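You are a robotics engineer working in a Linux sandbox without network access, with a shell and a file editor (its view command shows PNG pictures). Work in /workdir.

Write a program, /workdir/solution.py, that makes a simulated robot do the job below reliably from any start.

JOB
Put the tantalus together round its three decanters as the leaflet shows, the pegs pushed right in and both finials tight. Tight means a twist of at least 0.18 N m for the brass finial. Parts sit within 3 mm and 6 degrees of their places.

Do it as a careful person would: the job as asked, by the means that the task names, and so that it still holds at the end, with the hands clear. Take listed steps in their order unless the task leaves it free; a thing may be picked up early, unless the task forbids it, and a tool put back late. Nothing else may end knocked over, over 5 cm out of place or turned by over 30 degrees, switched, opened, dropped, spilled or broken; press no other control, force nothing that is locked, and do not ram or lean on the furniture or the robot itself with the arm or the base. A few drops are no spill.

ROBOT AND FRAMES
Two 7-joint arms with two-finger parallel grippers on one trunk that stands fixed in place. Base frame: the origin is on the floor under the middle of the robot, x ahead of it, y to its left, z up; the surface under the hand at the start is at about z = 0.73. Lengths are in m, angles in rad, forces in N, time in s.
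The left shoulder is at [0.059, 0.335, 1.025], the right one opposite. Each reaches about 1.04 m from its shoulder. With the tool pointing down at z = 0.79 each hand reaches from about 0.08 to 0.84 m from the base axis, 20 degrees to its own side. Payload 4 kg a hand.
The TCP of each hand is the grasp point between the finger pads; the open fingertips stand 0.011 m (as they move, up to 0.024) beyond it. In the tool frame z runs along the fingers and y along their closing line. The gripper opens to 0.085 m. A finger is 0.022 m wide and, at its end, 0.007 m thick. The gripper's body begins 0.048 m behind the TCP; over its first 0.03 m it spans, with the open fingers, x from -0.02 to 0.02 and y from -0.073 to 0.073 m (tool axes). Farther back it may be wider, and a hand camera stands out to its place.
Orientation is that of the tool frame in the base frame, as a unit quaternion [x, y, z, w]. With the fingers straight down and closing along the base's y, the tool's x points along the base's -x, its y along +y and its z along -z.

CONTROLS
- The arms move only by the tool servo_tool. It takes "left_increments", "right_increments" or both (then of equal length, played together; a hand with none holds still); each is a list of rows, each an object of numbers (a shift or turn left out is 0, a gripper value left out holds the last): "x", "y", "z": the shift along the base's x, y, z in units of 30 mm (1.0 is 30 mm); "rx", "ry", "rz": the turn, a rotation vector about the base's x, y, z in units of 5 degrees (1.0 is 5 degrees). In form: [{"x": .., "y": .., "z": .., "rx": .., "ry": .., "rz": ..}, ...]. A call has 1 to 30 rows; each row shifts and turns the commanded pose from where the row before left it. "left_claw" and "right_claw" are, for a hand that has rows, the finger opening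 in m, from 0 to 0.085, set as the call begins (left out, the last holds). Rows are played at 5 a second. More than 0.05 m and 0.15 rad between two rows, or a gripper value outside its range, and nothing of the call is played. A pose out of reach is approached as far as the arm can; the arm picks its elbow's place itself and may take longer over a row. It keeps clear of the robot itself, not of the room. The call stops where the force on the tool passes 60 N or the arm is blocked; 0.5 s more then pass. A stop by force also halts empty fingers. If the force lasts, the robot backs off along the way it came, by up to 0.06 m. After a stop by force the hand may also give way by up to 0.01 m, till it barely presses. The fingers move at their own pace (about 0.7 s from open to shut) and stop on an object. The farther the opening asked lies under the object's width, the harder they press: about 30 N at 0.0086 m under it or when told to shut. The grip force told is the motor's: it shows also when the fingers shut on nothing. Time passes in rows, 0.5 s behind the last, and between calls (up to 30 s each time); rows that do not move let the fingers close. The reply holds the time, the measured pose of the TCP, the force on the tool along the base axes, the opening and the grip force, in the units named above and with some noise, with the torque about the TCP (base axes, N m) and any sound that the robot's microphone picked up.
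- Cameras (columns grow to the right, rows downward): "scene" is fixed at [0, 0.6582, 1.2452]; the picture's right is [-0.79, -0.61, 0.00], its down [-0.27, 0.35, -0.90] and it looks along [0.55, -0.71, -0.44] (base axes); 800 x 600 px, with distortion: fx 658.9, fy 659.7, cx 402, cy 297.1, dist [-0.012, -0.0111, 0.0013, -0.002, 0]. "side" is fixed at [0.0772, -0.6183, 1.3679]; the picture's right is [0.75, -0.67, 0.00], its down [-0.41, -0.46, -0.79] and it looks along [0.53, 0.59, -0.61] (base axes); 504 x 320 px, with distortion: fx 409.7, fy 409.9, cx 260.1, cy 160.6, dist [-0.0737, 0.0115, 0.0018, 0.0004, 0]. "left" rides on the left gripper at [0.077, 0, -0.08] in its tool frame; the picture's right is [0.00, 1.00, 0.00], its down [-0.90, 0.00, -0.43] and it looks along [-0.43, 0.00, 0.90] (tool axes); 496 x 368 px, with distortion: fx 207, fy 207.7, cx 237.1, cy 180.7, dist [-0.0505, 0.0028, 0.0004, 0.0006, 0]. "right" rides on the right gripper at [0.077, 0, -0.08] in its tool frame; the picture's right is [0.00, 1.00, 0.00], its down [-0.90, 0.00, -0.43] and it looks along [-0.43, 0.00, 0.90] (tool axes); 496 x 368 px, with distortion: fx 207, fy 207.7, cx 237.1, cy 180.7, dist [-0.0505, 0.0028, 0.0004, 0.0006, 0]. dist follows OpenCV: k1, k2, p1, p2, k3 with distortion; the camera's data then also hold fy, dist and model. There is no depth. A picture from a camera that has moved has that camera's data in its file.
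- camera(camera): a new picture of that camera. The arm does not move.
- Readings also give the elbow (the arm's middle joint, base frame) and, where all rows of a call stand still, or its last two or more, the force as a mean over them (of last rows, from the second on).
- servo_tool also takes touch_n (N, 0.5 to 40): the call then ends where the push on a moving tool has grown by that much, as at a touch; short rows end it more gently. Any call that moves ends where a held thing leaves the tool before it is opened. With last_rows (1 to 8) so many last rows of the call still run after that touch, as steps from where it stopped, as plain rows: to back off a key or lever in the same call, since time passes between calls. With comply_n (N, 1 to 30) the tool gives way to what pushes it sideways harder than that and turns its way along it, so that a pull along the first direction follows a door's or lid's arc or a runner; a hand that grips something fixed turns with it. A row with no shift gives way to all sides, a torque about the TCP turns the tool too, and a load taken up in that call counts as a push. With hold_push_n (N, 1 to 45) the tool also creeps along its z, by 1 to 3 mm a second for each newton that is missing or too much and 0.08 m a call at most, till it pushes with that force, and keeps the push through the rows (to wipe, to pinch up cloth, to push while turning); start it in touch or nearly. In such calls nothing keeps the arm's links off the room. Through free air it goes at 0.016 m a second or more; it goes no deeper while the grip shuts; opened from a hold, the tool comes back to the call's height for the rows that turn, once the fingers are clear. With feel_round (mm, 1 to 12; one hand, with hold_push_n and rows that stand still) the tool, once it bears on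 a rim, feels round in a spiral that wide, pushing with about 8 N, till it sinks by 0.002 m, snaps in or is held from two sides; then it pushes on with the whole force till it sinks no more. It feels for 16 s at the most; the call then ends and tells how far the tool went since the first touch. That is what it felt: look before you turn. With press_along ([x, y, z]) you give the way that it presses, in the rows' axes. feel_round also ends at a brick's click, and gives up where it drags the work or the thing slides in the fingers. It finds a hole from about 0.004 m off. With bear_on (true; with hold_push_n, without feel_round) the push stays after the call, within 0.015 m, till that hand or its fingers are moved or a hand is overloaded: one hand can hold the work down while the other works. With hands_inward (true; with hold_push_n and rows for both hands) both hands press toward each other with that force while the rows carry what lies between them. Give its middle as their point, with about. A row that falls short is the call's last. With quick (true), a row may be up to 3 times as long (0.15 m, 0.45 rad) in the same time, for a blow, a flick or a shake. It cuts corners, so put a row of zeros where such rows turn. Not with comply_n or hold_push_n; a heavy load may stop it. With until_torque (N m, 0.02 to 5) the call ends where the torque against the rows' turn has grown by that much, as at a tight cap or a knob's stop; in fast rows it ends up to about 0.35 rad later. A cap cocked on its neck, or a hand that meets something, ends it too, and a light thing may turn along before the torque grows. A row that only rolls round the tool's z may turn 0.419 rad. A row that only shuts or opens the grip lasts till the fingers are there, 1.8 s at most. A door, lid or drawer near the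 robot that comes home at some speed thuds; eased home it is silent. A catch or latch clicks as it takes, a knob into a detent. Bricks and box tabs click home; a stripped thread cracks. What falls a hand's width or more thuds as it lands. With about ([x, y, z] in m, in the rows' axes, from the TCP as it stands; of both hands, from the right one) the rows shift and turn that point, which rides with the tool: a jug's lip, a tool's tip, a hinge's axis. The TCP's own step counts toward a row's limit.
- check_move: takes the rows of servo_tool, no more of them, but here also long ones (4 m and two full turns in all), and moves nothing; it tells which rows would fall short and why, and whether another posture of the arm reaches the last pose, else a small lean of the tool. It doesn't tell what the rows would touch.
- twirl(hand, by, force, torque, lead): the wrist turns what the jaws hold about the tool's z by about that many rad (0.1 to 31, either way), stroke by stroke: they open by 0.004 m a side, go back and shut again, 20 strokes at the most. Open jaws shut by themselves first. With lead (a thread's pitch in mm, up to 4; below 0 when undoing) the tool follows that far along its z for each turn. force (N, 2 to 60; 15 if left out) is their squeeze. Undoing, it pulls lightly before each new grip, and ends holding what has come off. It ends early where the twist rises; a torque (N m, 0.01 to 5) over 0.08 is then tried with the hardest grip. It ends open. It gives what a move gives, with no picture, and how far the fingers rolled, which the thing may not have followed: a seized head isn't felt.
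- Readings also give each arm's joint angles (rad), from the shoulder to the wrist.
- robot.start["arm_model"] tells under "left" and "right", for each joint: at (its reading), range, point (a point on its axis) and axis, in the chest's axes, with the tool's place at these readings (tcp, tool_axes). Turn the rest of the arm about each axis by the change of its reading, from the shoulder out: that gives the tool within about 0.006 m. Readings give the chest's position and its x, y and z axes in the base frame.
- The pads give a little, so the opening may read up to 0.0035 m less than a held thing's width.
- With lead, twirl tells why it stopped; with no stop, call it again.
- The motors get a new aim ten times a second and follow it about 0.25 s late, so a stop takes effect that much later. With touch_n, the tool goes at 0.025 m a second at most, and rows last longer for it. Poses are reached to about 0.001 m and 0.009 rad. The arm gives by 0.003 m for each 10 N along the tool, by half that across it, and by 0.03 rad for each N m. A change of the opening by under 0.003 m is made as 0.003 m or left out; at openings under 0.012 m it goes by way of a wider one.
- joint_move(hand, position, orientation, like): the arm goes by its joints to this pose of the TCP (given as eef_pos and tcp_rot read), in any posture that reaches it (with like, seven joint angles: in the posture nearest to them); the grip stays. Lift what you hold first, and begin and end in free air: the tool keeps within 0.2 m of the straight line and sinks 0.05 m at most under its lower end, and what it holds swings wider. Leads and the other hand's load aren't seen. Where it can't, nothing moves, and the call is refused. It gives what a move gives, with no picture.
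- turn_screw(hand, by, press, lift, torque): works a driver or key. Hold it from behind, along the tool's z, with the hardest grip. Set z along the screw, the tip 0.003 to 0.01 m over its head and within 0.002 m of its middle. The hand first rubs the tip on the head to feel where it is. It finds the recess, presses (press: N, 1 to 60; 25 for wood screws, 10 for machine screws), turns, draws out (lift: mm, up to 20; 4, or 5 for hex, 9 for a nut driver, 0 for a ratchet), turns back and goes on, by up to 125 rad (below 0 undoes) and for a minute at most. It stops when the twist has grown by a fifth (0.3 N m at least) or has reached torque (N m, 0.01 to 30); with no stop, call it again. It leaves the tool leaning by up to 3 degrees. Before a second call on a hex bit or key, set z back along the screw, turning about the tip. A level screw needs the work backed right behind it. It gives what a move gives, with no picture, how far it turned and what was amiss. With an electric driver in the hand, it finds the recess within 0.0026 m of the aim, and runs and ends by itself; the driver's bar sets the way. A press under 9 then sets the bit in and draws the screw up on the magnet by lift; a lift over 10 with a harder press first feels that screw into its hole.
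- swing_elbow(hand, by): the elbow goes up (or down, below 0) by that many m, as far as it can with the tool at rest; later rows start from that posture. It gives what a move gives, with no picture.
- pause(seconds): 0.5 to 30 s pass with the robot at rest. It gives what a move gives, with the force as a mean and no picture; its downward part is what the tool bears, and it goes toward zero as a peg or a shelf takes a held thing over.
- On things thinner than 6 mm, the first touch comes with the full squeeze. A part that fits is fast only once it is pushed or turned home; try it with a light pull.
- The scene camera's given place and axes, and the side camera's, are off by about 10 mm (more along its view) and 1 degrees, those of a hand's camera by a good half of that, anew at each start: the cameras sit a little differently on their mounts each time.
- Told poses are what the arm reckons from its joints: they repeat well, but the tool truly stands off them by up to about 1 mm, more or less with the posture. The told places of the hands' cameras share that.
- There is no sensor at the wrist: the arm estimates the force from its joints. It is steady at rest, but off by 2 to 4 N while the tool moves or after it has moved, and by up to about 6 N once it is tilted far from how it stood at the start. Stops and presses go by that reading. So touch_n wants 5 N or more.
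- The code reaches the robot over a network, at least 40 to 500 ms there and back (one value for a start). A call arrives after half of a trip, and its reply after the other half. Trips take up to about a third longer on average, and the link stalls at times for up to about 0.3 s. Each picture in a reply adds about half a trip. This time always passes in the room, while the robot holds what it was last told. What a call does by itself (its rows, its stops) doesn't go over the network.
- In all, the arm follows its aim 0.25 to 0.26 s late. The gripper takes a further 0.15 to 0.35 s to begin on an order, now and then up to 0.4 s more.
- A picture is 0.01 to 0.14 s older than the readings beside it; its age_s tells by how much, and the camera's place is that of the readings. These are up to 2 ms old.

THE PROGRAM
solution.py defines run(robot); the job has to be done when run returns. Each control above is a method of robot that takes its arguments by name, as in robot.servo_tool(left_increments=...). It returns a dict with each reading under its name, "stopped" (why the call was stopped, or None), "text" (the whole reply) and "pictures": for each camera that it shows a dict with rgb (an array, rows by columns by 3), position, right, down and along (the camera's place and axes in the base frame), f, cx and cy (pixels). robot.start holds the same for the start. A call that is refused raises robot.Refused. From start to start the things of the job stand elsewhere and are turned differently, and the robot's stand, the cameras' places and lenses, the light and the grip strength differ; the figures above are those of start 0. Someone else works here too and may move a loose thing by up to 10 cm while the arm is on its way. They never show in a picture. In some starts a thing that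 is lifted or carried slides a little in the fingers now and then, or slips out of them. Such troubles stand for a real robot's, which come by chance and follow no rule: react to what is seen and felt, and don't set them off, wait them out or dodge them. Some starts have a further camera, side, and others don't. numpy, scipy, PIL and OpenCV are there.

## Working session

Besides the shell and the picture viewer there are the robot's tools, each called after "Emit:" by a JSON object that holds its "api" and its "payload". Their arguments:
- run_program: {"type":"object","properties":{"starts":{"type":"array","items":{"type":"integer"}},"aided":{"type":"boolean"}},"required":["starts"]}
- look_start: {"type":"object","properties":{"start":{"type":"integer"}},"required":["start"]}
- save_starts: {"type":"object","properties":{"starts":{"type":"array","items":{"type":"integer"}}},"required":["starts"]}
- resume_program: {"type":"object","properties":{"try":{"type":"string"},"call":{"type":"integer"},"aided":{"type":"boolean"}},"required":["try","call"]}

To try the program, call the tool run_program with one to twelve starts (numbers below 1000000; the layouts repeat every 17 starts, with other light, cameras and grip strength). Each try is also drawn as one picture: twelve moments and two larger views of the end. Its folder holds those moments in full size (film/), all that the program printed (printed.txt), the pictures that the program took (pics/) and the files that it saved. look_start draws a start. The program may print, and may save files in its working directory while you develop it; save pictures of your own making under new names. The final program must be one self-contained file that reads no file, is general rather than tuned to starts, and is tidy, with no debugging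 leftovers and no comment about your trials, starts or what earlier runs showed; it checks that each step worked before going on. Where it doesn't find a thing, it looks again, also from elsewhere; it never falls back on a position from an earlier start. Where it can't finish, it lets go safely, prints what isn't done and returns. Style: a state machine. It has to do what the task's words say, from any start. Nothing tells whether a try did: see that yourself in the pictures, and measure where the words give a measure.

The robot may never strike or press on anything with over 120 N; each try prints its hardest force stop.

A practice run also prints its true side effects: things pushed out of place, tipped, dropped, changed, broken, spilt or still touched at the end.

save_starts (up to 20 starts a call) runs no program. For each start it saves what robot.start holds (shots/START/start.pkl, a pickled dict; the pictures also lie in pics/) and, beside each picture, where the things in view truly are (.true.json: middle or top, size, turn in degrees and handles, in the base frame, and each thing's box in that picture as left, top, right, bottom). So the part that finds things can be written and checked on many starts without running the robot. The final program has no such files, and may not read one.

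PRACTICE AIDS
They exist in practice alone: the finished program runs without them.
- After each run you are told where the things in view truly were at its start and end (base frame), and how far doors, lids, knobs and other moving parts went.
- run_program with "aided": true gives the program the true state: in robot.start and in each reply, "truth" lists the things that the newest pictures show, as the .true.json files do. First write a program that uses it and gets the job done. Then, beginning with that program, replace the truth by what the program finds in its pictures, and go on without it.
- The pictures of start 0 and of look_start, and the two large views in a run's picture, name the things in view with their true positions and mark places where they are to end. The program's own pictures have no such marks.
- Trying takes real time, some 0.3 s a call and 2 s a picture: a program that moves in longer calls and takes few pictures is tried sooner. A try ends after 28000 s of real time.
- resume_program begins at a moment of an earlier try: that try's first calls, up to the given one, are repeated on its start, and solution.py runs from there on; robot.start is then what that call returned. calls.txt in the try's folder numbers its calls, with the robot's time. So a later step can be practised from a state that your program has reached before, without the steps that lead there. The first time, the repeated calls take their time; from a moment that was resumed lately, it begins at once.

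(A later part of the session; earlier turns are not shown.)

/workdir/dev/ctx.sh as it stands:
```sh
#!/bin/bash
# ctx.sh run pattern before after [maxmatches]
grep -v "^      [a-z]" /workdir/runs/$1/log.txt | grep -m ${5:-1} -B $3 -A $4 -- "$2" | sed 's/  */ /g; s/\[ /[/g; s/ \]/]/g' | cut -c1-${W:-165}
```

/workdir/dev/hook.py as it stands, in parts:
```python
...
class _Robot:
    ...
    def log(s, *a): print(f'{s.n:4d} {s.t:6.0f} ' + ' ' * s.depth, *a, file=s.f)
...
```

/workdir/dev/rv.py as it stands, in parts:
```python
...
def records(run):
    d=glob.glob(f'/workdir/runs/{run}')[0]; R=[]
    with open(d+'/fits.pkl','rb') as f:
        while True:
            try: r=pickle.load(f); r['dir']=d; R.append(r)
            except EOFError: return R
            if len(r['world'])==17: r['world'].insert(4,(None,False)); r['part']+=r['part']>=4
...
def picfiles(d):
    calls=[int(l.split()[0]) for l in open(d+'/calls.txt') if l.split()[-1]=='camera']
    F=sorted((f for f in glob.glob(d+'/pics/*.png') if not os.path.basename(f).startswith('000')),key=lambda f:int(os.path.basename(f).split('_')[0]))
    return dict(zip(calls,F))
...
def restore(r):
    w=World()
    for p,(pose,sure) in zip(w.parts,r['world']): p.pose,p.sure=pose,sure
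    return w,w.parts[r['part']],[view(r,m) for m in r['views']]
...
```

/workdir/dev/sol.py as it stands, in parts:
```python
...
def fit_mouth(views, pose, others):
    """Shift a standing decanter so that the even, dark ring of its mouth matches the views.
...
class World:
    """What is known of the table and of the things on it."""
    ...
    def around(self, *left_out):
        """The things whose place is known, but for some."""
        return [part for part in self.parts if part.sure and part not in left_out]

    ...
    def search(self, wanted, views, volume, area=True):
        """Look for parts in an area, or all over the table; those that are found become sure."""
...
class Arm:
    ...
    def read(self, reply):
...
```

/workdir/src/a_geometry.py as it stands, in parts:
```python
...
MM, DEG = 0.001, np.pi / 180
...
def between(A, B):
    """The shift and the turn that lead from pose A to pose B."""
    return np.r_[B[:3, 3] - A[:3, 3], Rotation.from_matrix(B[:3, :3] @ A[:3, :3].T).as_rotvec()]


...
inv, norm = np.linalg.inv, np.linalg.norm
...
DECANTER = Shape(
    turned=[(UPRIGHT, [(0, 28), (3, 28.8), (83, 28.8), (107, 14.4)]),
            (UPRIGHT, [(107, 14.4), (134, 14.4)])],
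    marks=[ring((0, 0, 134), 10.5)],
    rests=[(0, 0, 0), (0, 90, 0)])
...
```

View /workdir/view/a.png

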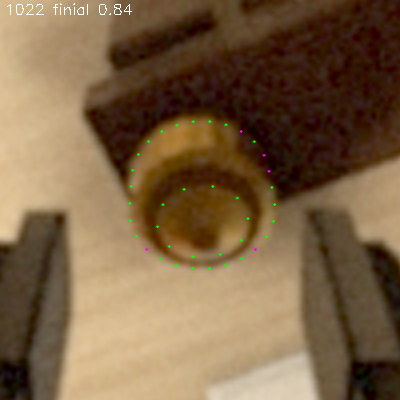

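```bash
cd /workdir/dev && W=230 bash ctx.sh 025_start38 "no clear path" 12 26; echo; W=150 bash ctx.sh 025_start38 "not seen in" 9 1 | grep -v " go \|SWING"; echo; W=150 bash ctx.sh 025_start21 "not seen in" 12 22 | grep -v " go \|SWING"
```

```text
 148 251 measure 
 148 251 fit plinth q 0.95 x1 d [0.2 -0.4 0. 0. 0. -0.1] err [-0.4 0.2 -0.1] tilt 0/0 yaw -92.2/-92.0
 148 251 fit post q 0.92 x1 d [-0. 0.1 -0.4 0.2 -0.1 0.] err [-0.5 0.2 0.] tilt 0/0 yaw 87.8/88.0
 148 251 -> out -0.4
 148 251 POSTS cpu 44
 149 251 take post right [699. -338. 763. 0. -0. 167.] -> [520. -646. 763. 0. 0. 90.] stop
 150 256 SWING right [1.65, 1.56, 1.32, 1.6, -0.17, 0.09, -1.41] -> [1.28, 1.14, 0.46, 1.58, 1.74, 0.77, -2.78] elbow [0.177, 0.034, 1.2] None
 152 261 go r [698 -338 818 0 0 167] n3 4s twist 13/167 bend 1.14 q [0.34, 1.115, 0.927, 1.03, 2.309, -1.33, -2.922]
 153 261 fit post q 0.87 x1 d [0.8 0.3 0. 0. 0. 0.] err [0.1 -0.2 0.] tilt 90/90
 159 269 fit post q 0.93 x2 d [0.1 0. 0. 0. 0. -0.] err [0.2 -0.1 0.] tilt 90/90
 163 276 -> w 26.0 F [0.6 -1. -1.6]
 164 276 short: right hand would fall short row 20, 21, 22, 23, 24, 25, 26, 27, 28, 29 (row 20: joint 7 at its end (1 is at the shoulder); short by 0.006 m and 0.017 rad; another posture of the arm reaches the last pose)
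 164 276 SETBACK there is no clear path for the right hand
 164 276 RECOVER cpu 44
 165 277 put_anywhere 
 167 282 go r [566 -630 793 0 0 120] n3 5s twist 5/150 bend 0.94 q [-0.066, 1.107, 1.037, 1.306, 2.19, -1.244, -3.053]
 167 282 put_down 
 168 282 fit post held q 1.00 x1 d [-0.2 -0.1 0.2 0.3 -0.1 -0.1] err [0.8 -0.4 0.2] tilt 90/90
 171 286 lower F [0.7 -0.5 -2.]
 174 291 -> [0.4 0.1 0.5 0.1 0.2 -0.1] F [0.6 -0.9 -0.6]
 177 295 fit post q 0.82 x1 d [0.3 -0.1 0. 0. 0. 0.] err [0.6 0. 0.] tilt 90/90
 179 298 go r [420 -300 1100 0 0 180] n2 4s twist 30/175 bend 1.46 q [1.196, 0.483, 1.733, 1.592, 2.662, -1.63, -2.615]
 180 298 REFUSED joint_move it found no way there; nothing moved
 180 298 SETBACK joint_move was refused: it found no way there; nothing moved
 180 298 RECOVER cpu 45
 183 302 REFUSED joint_move it found no way there; nothing moved
 183 302 SETBACK joint_move was refused: it found no way there; nothing moved
 183 302 RECOVER cpu 45
 186 320 JOINT_MOVE [-0.016, 0.155, -0.014, 1.484, 0.0, 1.499, 1.744]
 188 322 go r [431 -470 1050 0 0 280] n2 2s twist 303/300 bend 1.32 q [-0.279, 0.216, 0.11, 1.6, -0.024, 1.326, 2.143]
 188 322 REVIEW cpu 45
 188 322 SEEK cpu 45
 188 322 MAKE_ROOM cpu 45
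 188 322 POSTS cpu 46
 189 322 take post right [567. -633. 763. -0. 15. 300.] -> [680. -160. 846. 0. -75. 358.] 
 191 326 go r [573 -645 816 0 15 300] n2 4s twist 336/336 bend 1.48 q [-0.613, 1.105, -0.014, 0.785, -0.094, 1.489, 2.719]
 192 326 fit post q 0.92 x1 d [-0.4 0.9 0. 0. 0. 0.] err [0.2 0.9 0.] tilt 90/90
 198 334 fit post q 0.90 x2 d [0.1 -0.2 0. 0. 0. -0.] err [0.3 0.7 0.] tilt 90/90
 204 343 -> w 26.0 F [0.9 -1.5 -2.]

 649 1053 l [0.3 0. 0.] F [1.9 -3.2 12.9]
 650 1054 l [-0.3 0.2 0.] F [2.7 -3. 10.9]
 651 1056 l [-0.1 0.3 0.] F [2.2 -2.8 10.1]
 651 1056 -> gone 13.9 22
 652 1056 fit blue stopper held q 1.00 x1 d [0. 0. 0. 0. 0. 0.] err [-0.3 0.7 -0.1] tilt 1/0
 655 1062 measure 
 655 1062 host blue decanter ok x1 d [1. -2.3 0. 0. 0. 0.] err [1.7 -1.8 0.] tilt 0/0
 655 1062 fit blue stopper q 0.27 x1 d [-1. 0. -0.8 0. 0.2 -0.] err [0.7 -1.8 -0.8] tilt 0/0
 655 1062 -> out inf
 655 1062 SETBACK the blue stopper is not seen in its place
 655 1062 RECOVER cpu 98

 602 1182 fit green decanter q 0.78 x2 d [0. -0.6 0. 0. 0. -0.] err [-0.7 -1.3 -0.] tilt 0/0
 604 1187 -> w 28.8 F [-0.3 1.2 -2.1]
 606 1191 insert 
 606 1191 line_up 
 607 1191 fit green decanter held q 1.00 x1 d [0. 0. 0. 0. 0. 0.] err [-1.1 -1.4 -0.6] tilt 0/0
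 615 1204 lower F [-0.9 0.2 -4.1]
 617 1208 -> [-0.8 0.5 5.8 -0. -0.2 -0.1] F [-1.7 0.7 -2.8]
 618 1208 fit green decanter held q 1.00 x1 d [0. 0. 0. 0. 0. 0.] err [0.2 -0.4 -0.1] tilt 0/1
 621 1214 measure 
 621 1214 fit green decanter q 0.23 x1 d [0.7 -0.2 0.1 0.2 0.2 -0.] err [5. 3.9 -2.9] tilt 0/5
 621 1214 -> out inf
 621 1214 SETBACK the green decanter is not seen in its place
 621 1214 RECOVER cpu 109
 625 1224 REVIEW cpu 109
 625 1224 look_round 
 637 1242 -> 4 views
 637 1242 measure 
 637 1242 fit green decanter q 0.76 x4 d [-0.8 -0.4 -2. 0.6 -0.1 -0.] err [2.3 2.9 -4.9] tilt 1/5
 637 1242 -> out -2.0
 637 1242 SEEK cpu 110
 637 1242 MAKE_ROOM cpu 110
 637 1242 POSTS cpu 110
 637 1242 PEGS cpu 110
 637 1242 DECANTERS cpu 110
 637 1242 DECANTERS cpu 110
 637 1242 STOPPERS cpu 110
 638 1242 take blue stopper left [474. 292. 778. -0. -15. 165.] -> [616. -108. 915. 0. -15. 299.] 
 641 1249 fit blue stopper q 0.90 x1 d [-0.1 -1.1 0. 0. 0. 0.] err [-1.1 -0.1 0.] tilt 0/0
```

```bash
cd /workdir/dev && W=150 bash ctx.sh 025_start19 "not right in" 62 1 | grep -v " go \|SWING"; echo; W=150 bash ctx.sh 025_start26 "get at the red" 3 50 | grep -v " go \|SWING\|cpu"
```

```text
 536 854 l [-2.6 1.7 1.4] F [-6.5 -2. 1.3] | r [-2.8 0.3 -0.8] F [6.6 -0.1 2.6]
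 537 856 l [-0.4 -0.1 0.5] F [-3.4 -2.5 1.8] | r [-0.3 0.8 -0.8] F [3.5 -0.3 2.6]
 537 856 -> gone 20.2 11
 537 856 push 41.8 lim 21
 538 858 l [1.5 -0.9 -0.9] F [-9.3 -0.1 2.7] | r [1.4 -0.1 0.2] F [6.1 -0.3 0.7]
 539 860 l [1.4 0. -0.2] F [-10.9 -0.4 1.8] | r [0.6 -0.1 -0.2] F [10. 0.1 0.5]
 540 862 l [3.7 -0.7 0.3] F [-10.9 -0. 0.7] | r [-0.9 0.2 0.1] F [11.7 -0.1 0.7]
 541 863 l [5.6 -0.5 1.3] F [-10.7 0.1 0.2] | r [-1. -0.3 0.1] F [11.2 0. 1.1]
 542 865 l [5.4 -0.9 -0.1] F [-11.1 -0.1 0.2] | r [0. 0. 0.] F [11.1 0. 1.1]
 543 867 l [6. -0.7 -0.3] F [-10.2 -1. 0.8] | r [-0.5 0. 0.] F [11.6 -0.3 1.1]
 544 869 l [5.4 -1.3 0.4] F [-10.2 0. -0.7] | r [-0.2 -0.2 -0.1] F [10. -1.8 3.1]
 545 871 l [6.8 -0.7 -0.4] F [-10.3 -0.7 -0.7] | r [0.1 0.3 0.1] F [9.5 -2. 2.]
 546 872 l [5.7 -0.7 -0.6] F [-10. -1. -0.7] | r [0.1 0. -0.1] F [9.5 -1.9 2.4]
 547 874 l [-0.6 2.1 0.1] F [-5.6 -1.2 -1.1] | r [-0.4 1.9 -0.6] F [8.2 -0.9 2.5]
 547 874 -> gone 42.4 7
 550 878 measure 
 550 878 fit plinth q 0.94 x1 d [-3.5 2.7 0. 0. 0. -1.8] err [-0.5 -1.2 -0.1] tilt 0/0 yaw -100.5/-100.0
 550 878 fit peg q 0.86 x1 d [-0.2 -1. -0.5 -0. -0.1 0.1] err [-0.5 -2.3 0.] tilt 90/89
 550 878 -> out 17.5
 550 878 drive_home 
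 556 888 push 29.5 lim 22
 557 890 l [5.1 -1.2 -0.6] F [-3.1 0.5 1.7] | r [0. 0. 0.] F [2.5 -1.1 0.4]
 558 892 l [2.2 -1.5 -0.1] F [-7.4 1.6 1.4] | r [2.2 -0.5 0.4] F [5.8 -0.5 -0.1]
 559 894 l [0.7 -0.2 0.] F [-10.5 2.2 1.3] | r [0.1 -0.1 0.1] F [9.6 -1.9 0.4]
 560 896 l [3.6 0.9 0.3] F [-10.9 1.7 1.6] | r [-1. -0.3 -0.2] F [11.4 -2. 0.3]
 561 898 l [4.1 -0.9 0.2] F [-11.2 3.6 1.3] | r [-0.5 0.1 0.2] F [11.7 -1.6 0.2]
 562 899 l [5.1 -1.1 0.3] F [-10.5 2.6 1.4] | r [-0.2 0.1 0.1] F [10.9 -1.6 2.5]
 563 901 l [3.4 -0.4 -0.5] F [-13. 3.5 1.8] | r [-0.8 0. -0.2] F [12.4 -3.3 2.5]
 564 903 l [2.1 -1.6 -0.4] F [-18.1 5.8 2.5] | r [2.6 0. -0.1] F [16.5 -3.8 0.4]
 565 905 l [0.2 -0.2 0.] F [-20.6 4.8 2.6] | r [0.1 -0.2 -0.1] F [18.5 -3.3 1.1]
 566 907 l [0.2 -0.1 0.] F [-24.7 6.6 3.9] | r [0. 0. 0.] F [23.9 -3.5 0.5]
 567 908 l [-5. 3.2 0.] F [-18.6 2.7 -0.2] | r [-4.9 1.3 0.1] F [20.2 -4. 0.2]
 568 910 l [-0.2 0.8 -0.3] F [-15.3 2.2 -1.7] | r [0.1 0.5 -0.1] F [15.2 -4.5 2.5]
 569 912 l [0.3 0.1 3.5] F [-10.4 1.4 -2.5] | r [0.5 0.4 -0.3] F [12.1 -3.5 4.5]
 570 914 l [-0.9 -0.1 -1.5] F [-7.1 2.9 -2.1] | r [-0.8 0.6 -0.4] F [7.7 -2.1 4.2]
 571 916 l [0. -0.4 0.5] F [-3.5 2.5 -0.6] | r [0.2 0.2 -1.5] F [4.4 -0.7 3.2]
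 572 918 l [0.7 -1.1 0.8] F [-3.1 2.3 0.7] | r [0.8 -0.5 0.3] F [2.8 0.5 0.4]
 572 918 -> gone 24.8 26
 576 923 measure 
 576 923 fit plinth q 0.95 x1 d [-2.2 1.8 0. 0. 0. -0.4] err [-0.7 -0.4 -0.1] tilt 0/0 yaw -100.9/-101.0
 576 923 fit peg q 0.85 x1 d [-11.1 4.2 -0.2 -0.3 -1.4 4.4] err [-12.3 3.8 0.3] tilt 89/90
 576 923 -> out 11.7
 580 930 push 23.7 lim 36
 581 932 l [6.1 -1. 0.3] F [1.5 -0.5 0.5] | r [0. 0. 0.] F [-0.6 0.7 1.2]
 582 934 l [5.8 -1.5 -0.8] F [1.1 -0.8 -0.5] | r [0. 0. 0.] F [-0.6 0.7 1.2]
 583 936 l [5.4 -0.7 0.9] F [-0.5 -1.5 -0.7] | r [0. 0. 0.] F [-0.7 0.7 1.2]
 584 938 l [2.1 -1.6 -0.5] F [-5.5 0.3 1.4] | r [2.2 -0.5 0.3] F [3.4 0.9 0.4]
 585 939 l [0.9 -0.3 -0.2] F [-9.3 1.4 2.8] | r [0.5 -0.2 0.1] F [7.1 0.9 -0.8]
 586 941 l [0.1 -0.1 -0.2] F [-12.1 2.2 3.7] | r [0. -0.2 0.1] F [13.3 -0.9 0.3]
 587 943 l [-0.1 -0.1 -0.2] F [-15.8 2.4 3.1] | r [-0.1 -0.1 0.1] F [17.2 -2. 0.7]
 588 945 l [-0.4 -0.6 -0.1] F [-20.6 3.9 4.] | r [-0.3 -0.4 0.3] F [20.2 -2. -0.]
 589 947 l [0.1 0.2 0.] F [-24.3 3.3 4.1] | r [-0.2 -0.1 0.] F [24.3 -2.1 2.7]
 590 948 l [0.2 0. 0.1] F [-27.7 3.3 4.] | r [0.1 0. 0.] F [26.7 -2.7 2.]
 591 950 l [0.6 0. -0.1] F [-31.1 1.3 3.6] | r [0.6 0.1 0.1] F [27.9 -3.9 2.2]
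 592 952 l [0.3 0.1 0.2] F [-31.4 0.7 3.8] | r [0.4 0. -0.4] F [28.6 -2.7 3.3]
 593 954 STOPPED stopped in row 6 (left hand): the arm was blocked; the commanded pose is now the measured one
 594 956 l [-8.8 2.1 -0.8] F [1.5 -1.5 0.9] | r [-3.7 0.9 -0.8] F [1.8 -0.4 1.8]
 594 956 -> gone 17.6 inf
 598 962 measure 
 598 962 fit plinth q 0.94 x1 d [-0.5 -0.6 0. 0. 0. -0.] err [-1.1 0. -0.1] tilt 0/0 yaw -100.9/-101.0
 598 962 fit peg q 0.85 x1 d [-10.7 3.3 -0.9 -0.3 -1.7 1.6] err [-12.4 3.4 -0.4] tilt 88/90
 598 962 -> out 11.2
 600 965 SETBACK the peg is not right in
 600 965 RECOVER cpu 78

 880 1477 r [-0.1 -0.2 0.1] F [-1.7 1.5 6.2]
 880 1477 -> gone 7.0 23
 881 1480 SETBACK the hands don't get at the red stopper
 884 1485 look_round 
 896 1501 -> 4 views
 896 1501 look_round 
 914 1538 -> 4 views
 917 1547 take red stopper left [478. 66. 754. 0. -45. 0.] -> [400. -240. 754. 0. 55. 180.] stop
 920 1552 fit red stopper q 0.62 x1 d [-2.9 -0.4 0. -0. -0. 0.] err [-3.2 -0.1 0.] tilt 180/180
 923 1557 fit red stopper q 0.45 x2 d [1.7 0.3 0. -0. -0. 0.] err [-1.4 0.1 0.] tilt 180/180
 928 1565 -> w 28.5 F [-1.4 2.9 -2.]
 931 1575 put_down 
 932 1575 fit red stopper held q 1.00 x1 d [0. 0. 0. 0. 0. 0.] err [-1. -0.4 3.1] tilt 80/80
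 936 1582 lower F [-0.6 0.6 -0.8]
 939 1588 -> [-0.2 0.6 2.3 -0.3 -0.2 -0.1] F [-0. 0.8 -0.2]
 942 1591 fit red stopper q 0.57 x1 d [0.5 -0.6 0. 0.1 -0. -0.8] err [-0.6 -0. 0.7] tilt 80/86
 945 1600 take red stopper right [423. -240. 755. -0. -50. 179.] -> [547. 13. 917. 0. 30. 166.] 
 948 1605 fit red stopper q 0.94 x1 d [5.6 0.6 0. -0.1 0. 0.8] err [5. 0.6 0.7] tilt 80/86
 953 1610 fit red stopper q 0.90 x1 d [0.7 -0.3 0. -0.1 -0. 0.8] err [5.7 0.3 0.7] tilt 80/86
 959 1620 fit red stopper q 0.71 x2 d [-2. 0.1 0. 0.2 0. -0.9] err [3.7 0.4 0.7] tilt 80/86
 965 1629 -> w 27.8 F [-2.2 3. -2.2]
 967 1634 insert 
 967 1634 line_up 
 968 1634 fit red stopper held q 1.00 x1 d [1.8 -0.5 -0.4 0.1 0.2 -0.] err [1.7 0.4 2.4] tilt 1/6
```

```bash
cd /workdir/dev && grep -n "green decanter" ../runs/025_start21/log.txt | sed 's/  */ /g' | cut -c1-140 | tail -8; cat > t78.py <<'EOF'
import glob,re,numpy as np,collections
D=collections.defaultdict(list)
for f in sorted(glob.glob('../runs/02[1-9]_*/log.txt')):
    L=open(f).read().split('\n'); part=None; ins=False
    for i,l in enumerate(L):
        m=re.search(r' take (?:\w+ )?(post|bar|decanter|stopper|finial|peg)',l)
        if m: part=m.group(1); ins=False
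        if ' insert' in l: ins=True
        if 'put_down' in l: ins=False
        if ins and ' lower F' in l and '->' in L[i+1]:
            v=[np.array(x.split(),float) for x in re.findall(r'\[(.*?)\]',L[i+1])]
            D[part].append(v[0][2])
for k,v in D.items(): print(k,len(v),sorted(collections.Counter(np.round(v).astype(int).tolist()).items()))
EOF
python3 t78.py; python3 rv.py 025_start19 66 576:peg 598:peg; cp ../view/a.png /tmp/a1.png; python3 rv.py 025_start21 100 621:green 637:green; python3 -c "
import cv2,numpy as np
a=cv2.imread('/tmp/a1.png');b=cv2.imread('/workdir/view/a.png');cv2.imwrite('/workdir/view/a.png',np.hstack([cv2.resize(a,(800,400)),cv2.resize(b,(800,400))]))"
```

```text
392: 618 1208 fit green decanter held q 1.00 x1 d [0. 0. 0. 0. 0. 0.] err [ 0.2 -0.4 -0.1] tilt 0/1
394: 621 1214 fit green decanter q 0.23 x1 d [ 0.7 -0.2 0.1 0.2 0.2 -0. ] err [ 5. 3.9 -2.9] tilt 0/5
396: 621 1214 SETBACK the green decanter is not seen in its place
407: 637 1242 fit green decanter q 0.76 x4 d [-0.8 -0.4 -2. 0.6 -0.1 -0. ] err [ 2.3 2.9 -4.9] tilt 1/5
560: 818 1599 host green decanter UNSEEN x1 d [-2. -1.2 0.1 0. -0. -0. ] err [ 2.3 2.9 -2.9] tilt 0/5
584: 845 1649 host green decanter ok x1 d [-0.8 0. 0. 0. 0. 0. ] err [-0.4 1.1 0. ] tilt 0/0
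586: 847 1651 host green decanter ok x2 d [-0.5 0. 0. 0. 0. 0. ] err [-0.2 1.1 0. ] tilt 0/0
612: 877 1711 host green decanter ok x1 d [0.8 2. 0. 0. 0. 0. ] err [1.1 3.1 0. ] tilt 0/0
post 90 [(-3, 1), (-2, 2), (-1, 11), (0, 46), (1, 4), (2, 1), (3, 2), (4, 1), (6, 1), (7, 1), (27, 9), (28, 2), (30, 1), (31, 2), (32, 3), (36, 3)]
decanter 102 [(-1, 1), (0, 72), (1, 8), (2, 1), (3, 2), (4, 2), (5, 11), (6, 2), (7, 1), (8, 1), (11, 1)]
stopper 98 [(-4, 1), (-3, 5), (-2, 18), (-1, 25), (0, 30), (1, 6), (2, 3), (3, 3), (4, 1), (5, 3), (8, 3)]
bar 30 [(-1, 3), (0, 18), (1, 5), (2, 2), (3, 1), (4, 1)]
finial 81 [(-1, 1), (0, 51), (1, 4), (2, 2), (4, 1), (5, 8), (6, 6), (7, 3), (8, 3), (9, 1), (18, 1)]
```

View /workdir/view/a.png

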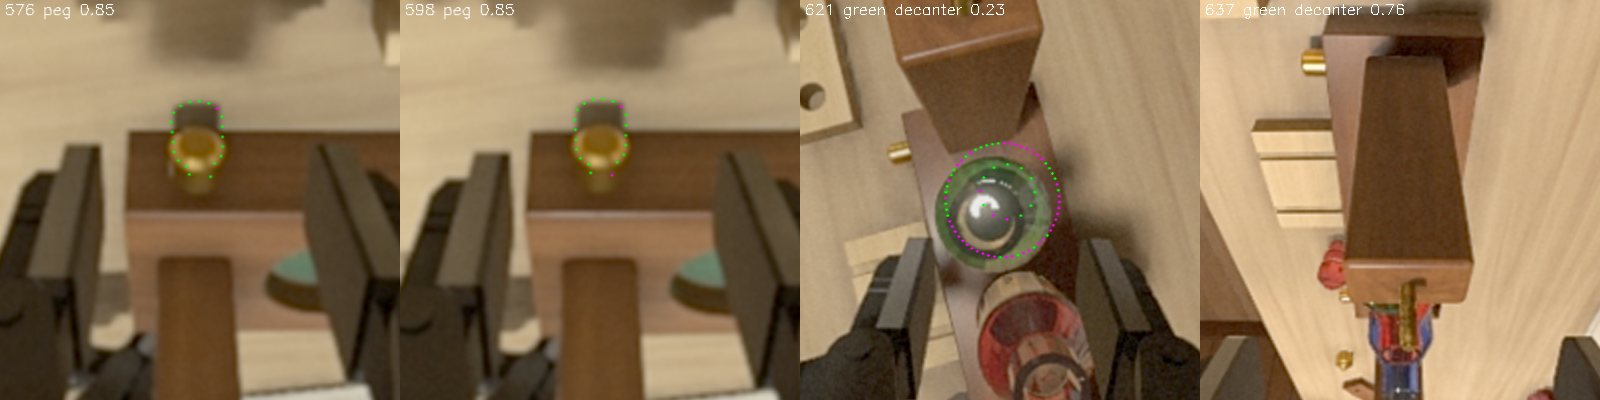

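```bash
cd /workdir/dev && cat > t79.py <<'EOF'
import glob,re,numpy as np,collections,sys
for f in sorted(glob.glob('../runs/02[1-9]_*/log.txt')):
    L=open(f).read().split('\n'); part=None; ins=False
    for i,l in enumerate(L):
        m=re.search(r' take (?:\w+ )?(post|bar|decanter|stopper|finial|peg)',l)
        if m: part=m.group(1); ins=False
        if ' insert' in l: ins=True
        if 'put_down' in l: ins=False
        if ins and part==sys.argv[1] and ' lower F' in l and '->' in L[i+1]:
            v=[np.array(x.split(),float) for x in re.findall(r'\[(.*?)\]',L[i+1])]
            f0=np.array(re.findall(r'\[(.*?)\]',l)[0].split(),float)
            if float(sys.argv[2])<v[0][2]<float(sys.argv[3]):
                e=[re.sub(' +',' ',x.split('err')[-1]) for x in L[i+2:i+8] if 'err' in x and part in x]
                print(f[8:19],l.split()[0],int(L[i+1].split()[0])-int(l.split()[0]),v[0][:3],(v[1]-f0).round(0),e[:2])
EOF
python3 t79.py decanter 2.5 20; python3 t79.py post 2.5 20 | cut -c1-190
```

```text
021_start15 543 2 [-0.5  0.5  4.9] [-0.  0.  0.] [' [-2.8 1.4 -0.4] tilt 0/0', ' [-1.9 0.6 0.4] tilt 0/0']
021_start15 611 2 [-0.2  0.1  5.2] [0. 1. 2.] [' [-0.5 -1.7 -0.4] tilt 0/0', ' [-0.8 -0.8 0.5] tilt 0/0']
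021_start4/ 633 3 [0.1 0.  2.8] [ 2. -0.  0.] [' [0.1 0.9 2.4] tilt 0/0', ' [-0. 1. 0.4] tilt 0/0']
022_start15 611 2 [-0.7  1.1  5.3] [-2.  0. -0.] [' [-0.9 -0.4 -0.2] tilt 0/0', ' [-0.7 -0.2 0.4] tilt 0/0']
022_start25 600 3 [1.6 0.3 3.4] [ 3. -1. -2.] [' [ 3.5 0.4 -2.6] tilt 0/1', ' [1.1 0.4 0.9] tilt 1/0']
023_start27 668 2 [1.  0.6 4.8] [-2.  1.  0.] [' [0.5 0.8 0.2] tilt 0/1', ' [0.2 0.3 0.3] tilt 0/0']
023_start33 533 2 [ 0.5 -0.6  5. ] [-0.  1.  2.] [' [-0.6 -0.2 -1.6] tilt 0/1', ' [-2.9 2. 3.8] tilt 3/5']
023_start33 563 2 [ 0.5 -0.5  7.9] [-1.  0.  2.] [' [0.2 2.6 4.5] tilt 0/4', ' [-0.3 4.3 -3.1] tilt 0/5']
023_start40 600 2 [ 0.7  0.2 11.4] [0. 1. 0.] [' [-0.4 1.9 6.1] tilt 0/1', ' [-0.1 2.2 6. ] tilt 0/1']
023_start40 613 2 [0.8 0.9 7.2] [-0.  0.  2.] [' [0.1 2.4 6.1] tilt 0/1', ' [-0.2 1. -0.2] tilt 0/0']
024_start21 537 2 [-0.3 -0.2  4.1] [-1. -0.  0.] [' [-0.6 0.8 -0.7] tilt 0/1', ' [-0.3 0.6 0.5] tilt 0/0']
024_start22 596 2 [0.5 0.2 4.9] [-0.  0.  1.] [' [ 2.3 -0.8 -0.1] tilt 0/0', ' [2.1 1.1 0.3] tilt 0/0']
024_start31 624 2 [ 0.7 -0.1  5.1] [0. 1. 1.] [' [ 0.4 -0.8 -0.8] tilt 0/0', ' [ 0.3 -0.2 0.3] tilt 0/0']
025_start19 716 2 [-0.  -0.2  5.1] [-0.  1.  1.] [' [-0.8 -0.8 -0.6] tilt 0/1', ' [-0.1 -0.2 0.2] tilt 0/0']
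025_start19 799 2 [0.3 0.5 5.5] [2. 1. 0.] [' [-0.2 -0.2 -0.3] tilt 0/0', ' [ 0. -0.4 -0.2] tilt 0/0']
025_start21 615 2 [-0.8  0.5  5.8] [-1.  0.  1.] [' [ 0.2 -0.4 -0.1] tilt 0/1', ' [ 5. 3.9 -2.9] tilt 0/5']
025_start26 686 2 [-0.  -0.2  4.9] [-1. -1.  1.] [' [-0.7 -0.8 -0.3] tilt 0/0', ' [-0.5 -0.2 0.6] tilt 0/0']
025_start26 803 2 [-0.  -0.1  5. ] [ 0. -1.  0.] [' [ 0.2 1.4 -0.8] tilt 0/0', ' [-0.2 0.7 0.7] tilt 0/0']
025_start35 652 2 [ 1.4 -0.4  4.3] [-0.  0.  1.] [' [ 2.4 0.5 -0.4] tilt 0/1', ' [-1.5 -1.1 -2.7] tilt 0/5']
025_start36 641 2 [ 0.2 -0.   4.8] [ 1. -1.  1.] [' [ 0.5 -1.5 -1.4] tilt 0/0', ' [2.4 0.2 0.7] tilt 1/0']
021_start2/ 204 2 [ 1.1 -0.3  7.3] [-1.  1.  3.] [' [-0.6 0.9 6.9] tilt 0/0 yaw 90.7/91.0', ' [-1.3 -0.1 -0.2] tilt 0/0 yaw 90.5/91.0']
022_start20 510 2 [ 0.7 -0.2  5.5] [-3.  1.  0.] [' [-0.2 -0.8 -0.5] tilt 0/1 yaw 87.6/87.0', ' [ 0.1 0.2 -0.3] tilt 0/0 yaw 87.8/88.0']
022_start23 369 3 [ 0.3 -0.2  2.8] [ 1.  1. -0.] [' [-0.5 0.8 1.4] tilt 0/0 yaw 84.3/85.0', ' [-0.4 0.6 -0.1] tilt 0/0 yaw 84.8/85.0']
022_start25 154 3 [0.5 0.3 3. ] [ 1. -0.  1.] [' [0.7 0.6 2.9] tilt 1/0 yaw 81.8/81.0', ' [1.2 0.7 0.2] tilt 0/0 yaw 81.7/81.0']
025_start21 150 3 [-0.4  1.2  3.9] [ 3. -1.  1.] [' [-2.5 -1.6 3.5] tilt 1/1 yaw 87.4/87.0', ' [-1.1 -1.8 -0.5] tilt 0/0 yaw 87.7/87.0']
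```

```bash
cd /workdir/dev; cat > t80.py <<'EOF'
from rv import *
E=[]
for d in sorted(glob.glob('/workdir/runs/02[1-9]_*')):
    run=os.path.basename(d); R=records(run); W=World()
    for r in R:
        p=W.parts[r['part']]
        if p.shape is DECANTER and r['kind']=='follow' and r['extra'][1][0,0]>1e5 and all(v[0] in picfiles(r['dir']) for v in r['views']):
            T=[t for t in r['truth'] if t['name']==p.name]
            if not T: continue
            w,p,V=restore(r); pose,q=fit_mouth(V,r['prior'],w.around(p))
            off=norm(between(r['prior'],pose)[:2])/MM
            E.append((q,off,T[0].get('tilt',0)))
            if q<0.4 or T[0].get('tilt',0)>1 or off>3.2: print(run,r['n'],len(V),p.name,round(r['quality'],2),'mouth',round(q,2),round(off,1),'tilt',T[0].get('tilt',0),round(T[0]['centre'][2]*1000),round(np.arccos(-V[-1].tool[2,2])/DEG))
E=np.array(E); print(len(E),np.percentile(E[:,:2],[5,25,50,75,95],axis=0))
EOF
python3 t80.py
```

```text
021_start14 374 1 red decanter 0.86 mouth 0.36 0.0 tilt 0 827 15
021_start15 539 1 red decanter 0.46 mouth 0.22 1.3 tilt 0 843 15
021_start15 542 1 red decanter 0.4 mouth 0.25 1.3 tilt 0 844 15
021_start15 546 1 red decanter 0.89 mouth 0.21 0.4 tilt 0 823 15
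021_start2 509 1 red decanter 0.51 mouth 0.15 2.5 tilt 0 843 15
021_start2 512 1 red decanter 0.52 mouth 0.21 2.5 tilt 0 844 15
021_start2 519 1 red decanter 0.47 mouth 0.2 1.0 tilt 0 818 15
021_start2 562 1 blue decanter 0.6 mouth 0.34 1.6 tilt 0 817 30
021_start2 583 1 green decanter 0.59 mouth 0.15 0.8 tilt 0 844 45
021_start2 592 1 green decanter 0.61 mouth 0.17 0.9 tilt 0 818 45
021_start2 595 1 green decanter 0.71 mouth 0.14 0.2 tilt 0 817 45
021_start5 556 1 red decanter 0.89 mouth 0.37 1.1 tilt 0 817 15
021_start9 606 1 green decanter 0.54 mouth 0.31 1.8 tilt 0 844 15
021_start9 614 1 green decanter 0.57 mouth 0.24 1.8 tilt 0 818 15
022_start17 578 1 green decanter 1.28 mouth 0.3 1.1 tilt 0 817 30
022_start18 498 1 red decanter 1.29 mouth 0.28 1.5 tilt 0 817 15
022_start18 566 1 green decanter 1.19 mouth 0.05 0.6 tilt 0 817 61
022_start23 678 1 red decanter 1.39 mouth 0.3 0.7 tilt 0 817 15
022_start25 607 1 green decanter 1.27 mouth 0.05 1.7 tilt 0 817 60
023_start30 634 1 blue decanter 1.1 mouth 0.39 0.9 tilt 0 817 15
023_start33 468 1 red decanter 1.3 mouth 0.36 1.0 tilt 0 817 15
023_start33 539 1 blue decanter 1.26 mouth 0.08 3.3 tilt 5 820 15
023_start33 569 1 blue decanter 0.88 mouth 0.12 3.4 tilt 5 820 0
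023_start33 609 1 green decanter 1.15 mouth 0.13 0.6 tilt 0 817 76
023_start40 486 1 red decanter 1.27 mouth 0.39 0.8 tilt 0 817 15
024_start22 602 1 red decanter 1.3 mouth 0.31 0.5 tilt 0 817 15
024_start22 669 1 blue decanter 1.28 mouth 0.1 2.5 tilt 0 817 30
024_start28 475 1 red decanter 1.26 mouth 0.23 0.7 tilt 0 817 15
024_start29 559 1 red decanter 1.28 mouth 0.39 1.0 tilt 0 817 14
024_start32 562 1 red decanter 1.18 mouth 0.25 0.0 tilt 0 817 14
024_start37 555 1 red decanter 1.23 mouth 0.32 1.5 tilt 0 817 15
025_start19 690 1 red decanter 1.24 mouth 0.33 0.3 tilt 0 817 15
025_start21 537 1 red decanter 1.28 mouth 0.23 1.7 tilt 0 817 15
025_start21 621 1 green decanter 0.23 mouth 0.07 3.1 tilt 5 820 30
025_start21 637 4 green decanter 0.76 mouth 0.04 5.2 tilt 5 820 25
025_start35 658 1 red decanter 0.63 mouth 0.03 1.0 tilt 5 820 15
025_start36 537 1 red decanter 1.06 mouth 0.33 1.6 tilt 0 817 14
025_start39 534 1 red decanter 1.16 mouth 0.36 1.2 tilt 0 817 15
152 [[0.12 0.25]
 [0.4  0.54]
 [0.51 0.9 ]
 [0.6  1.27]
 [0.69 2.38]]
```

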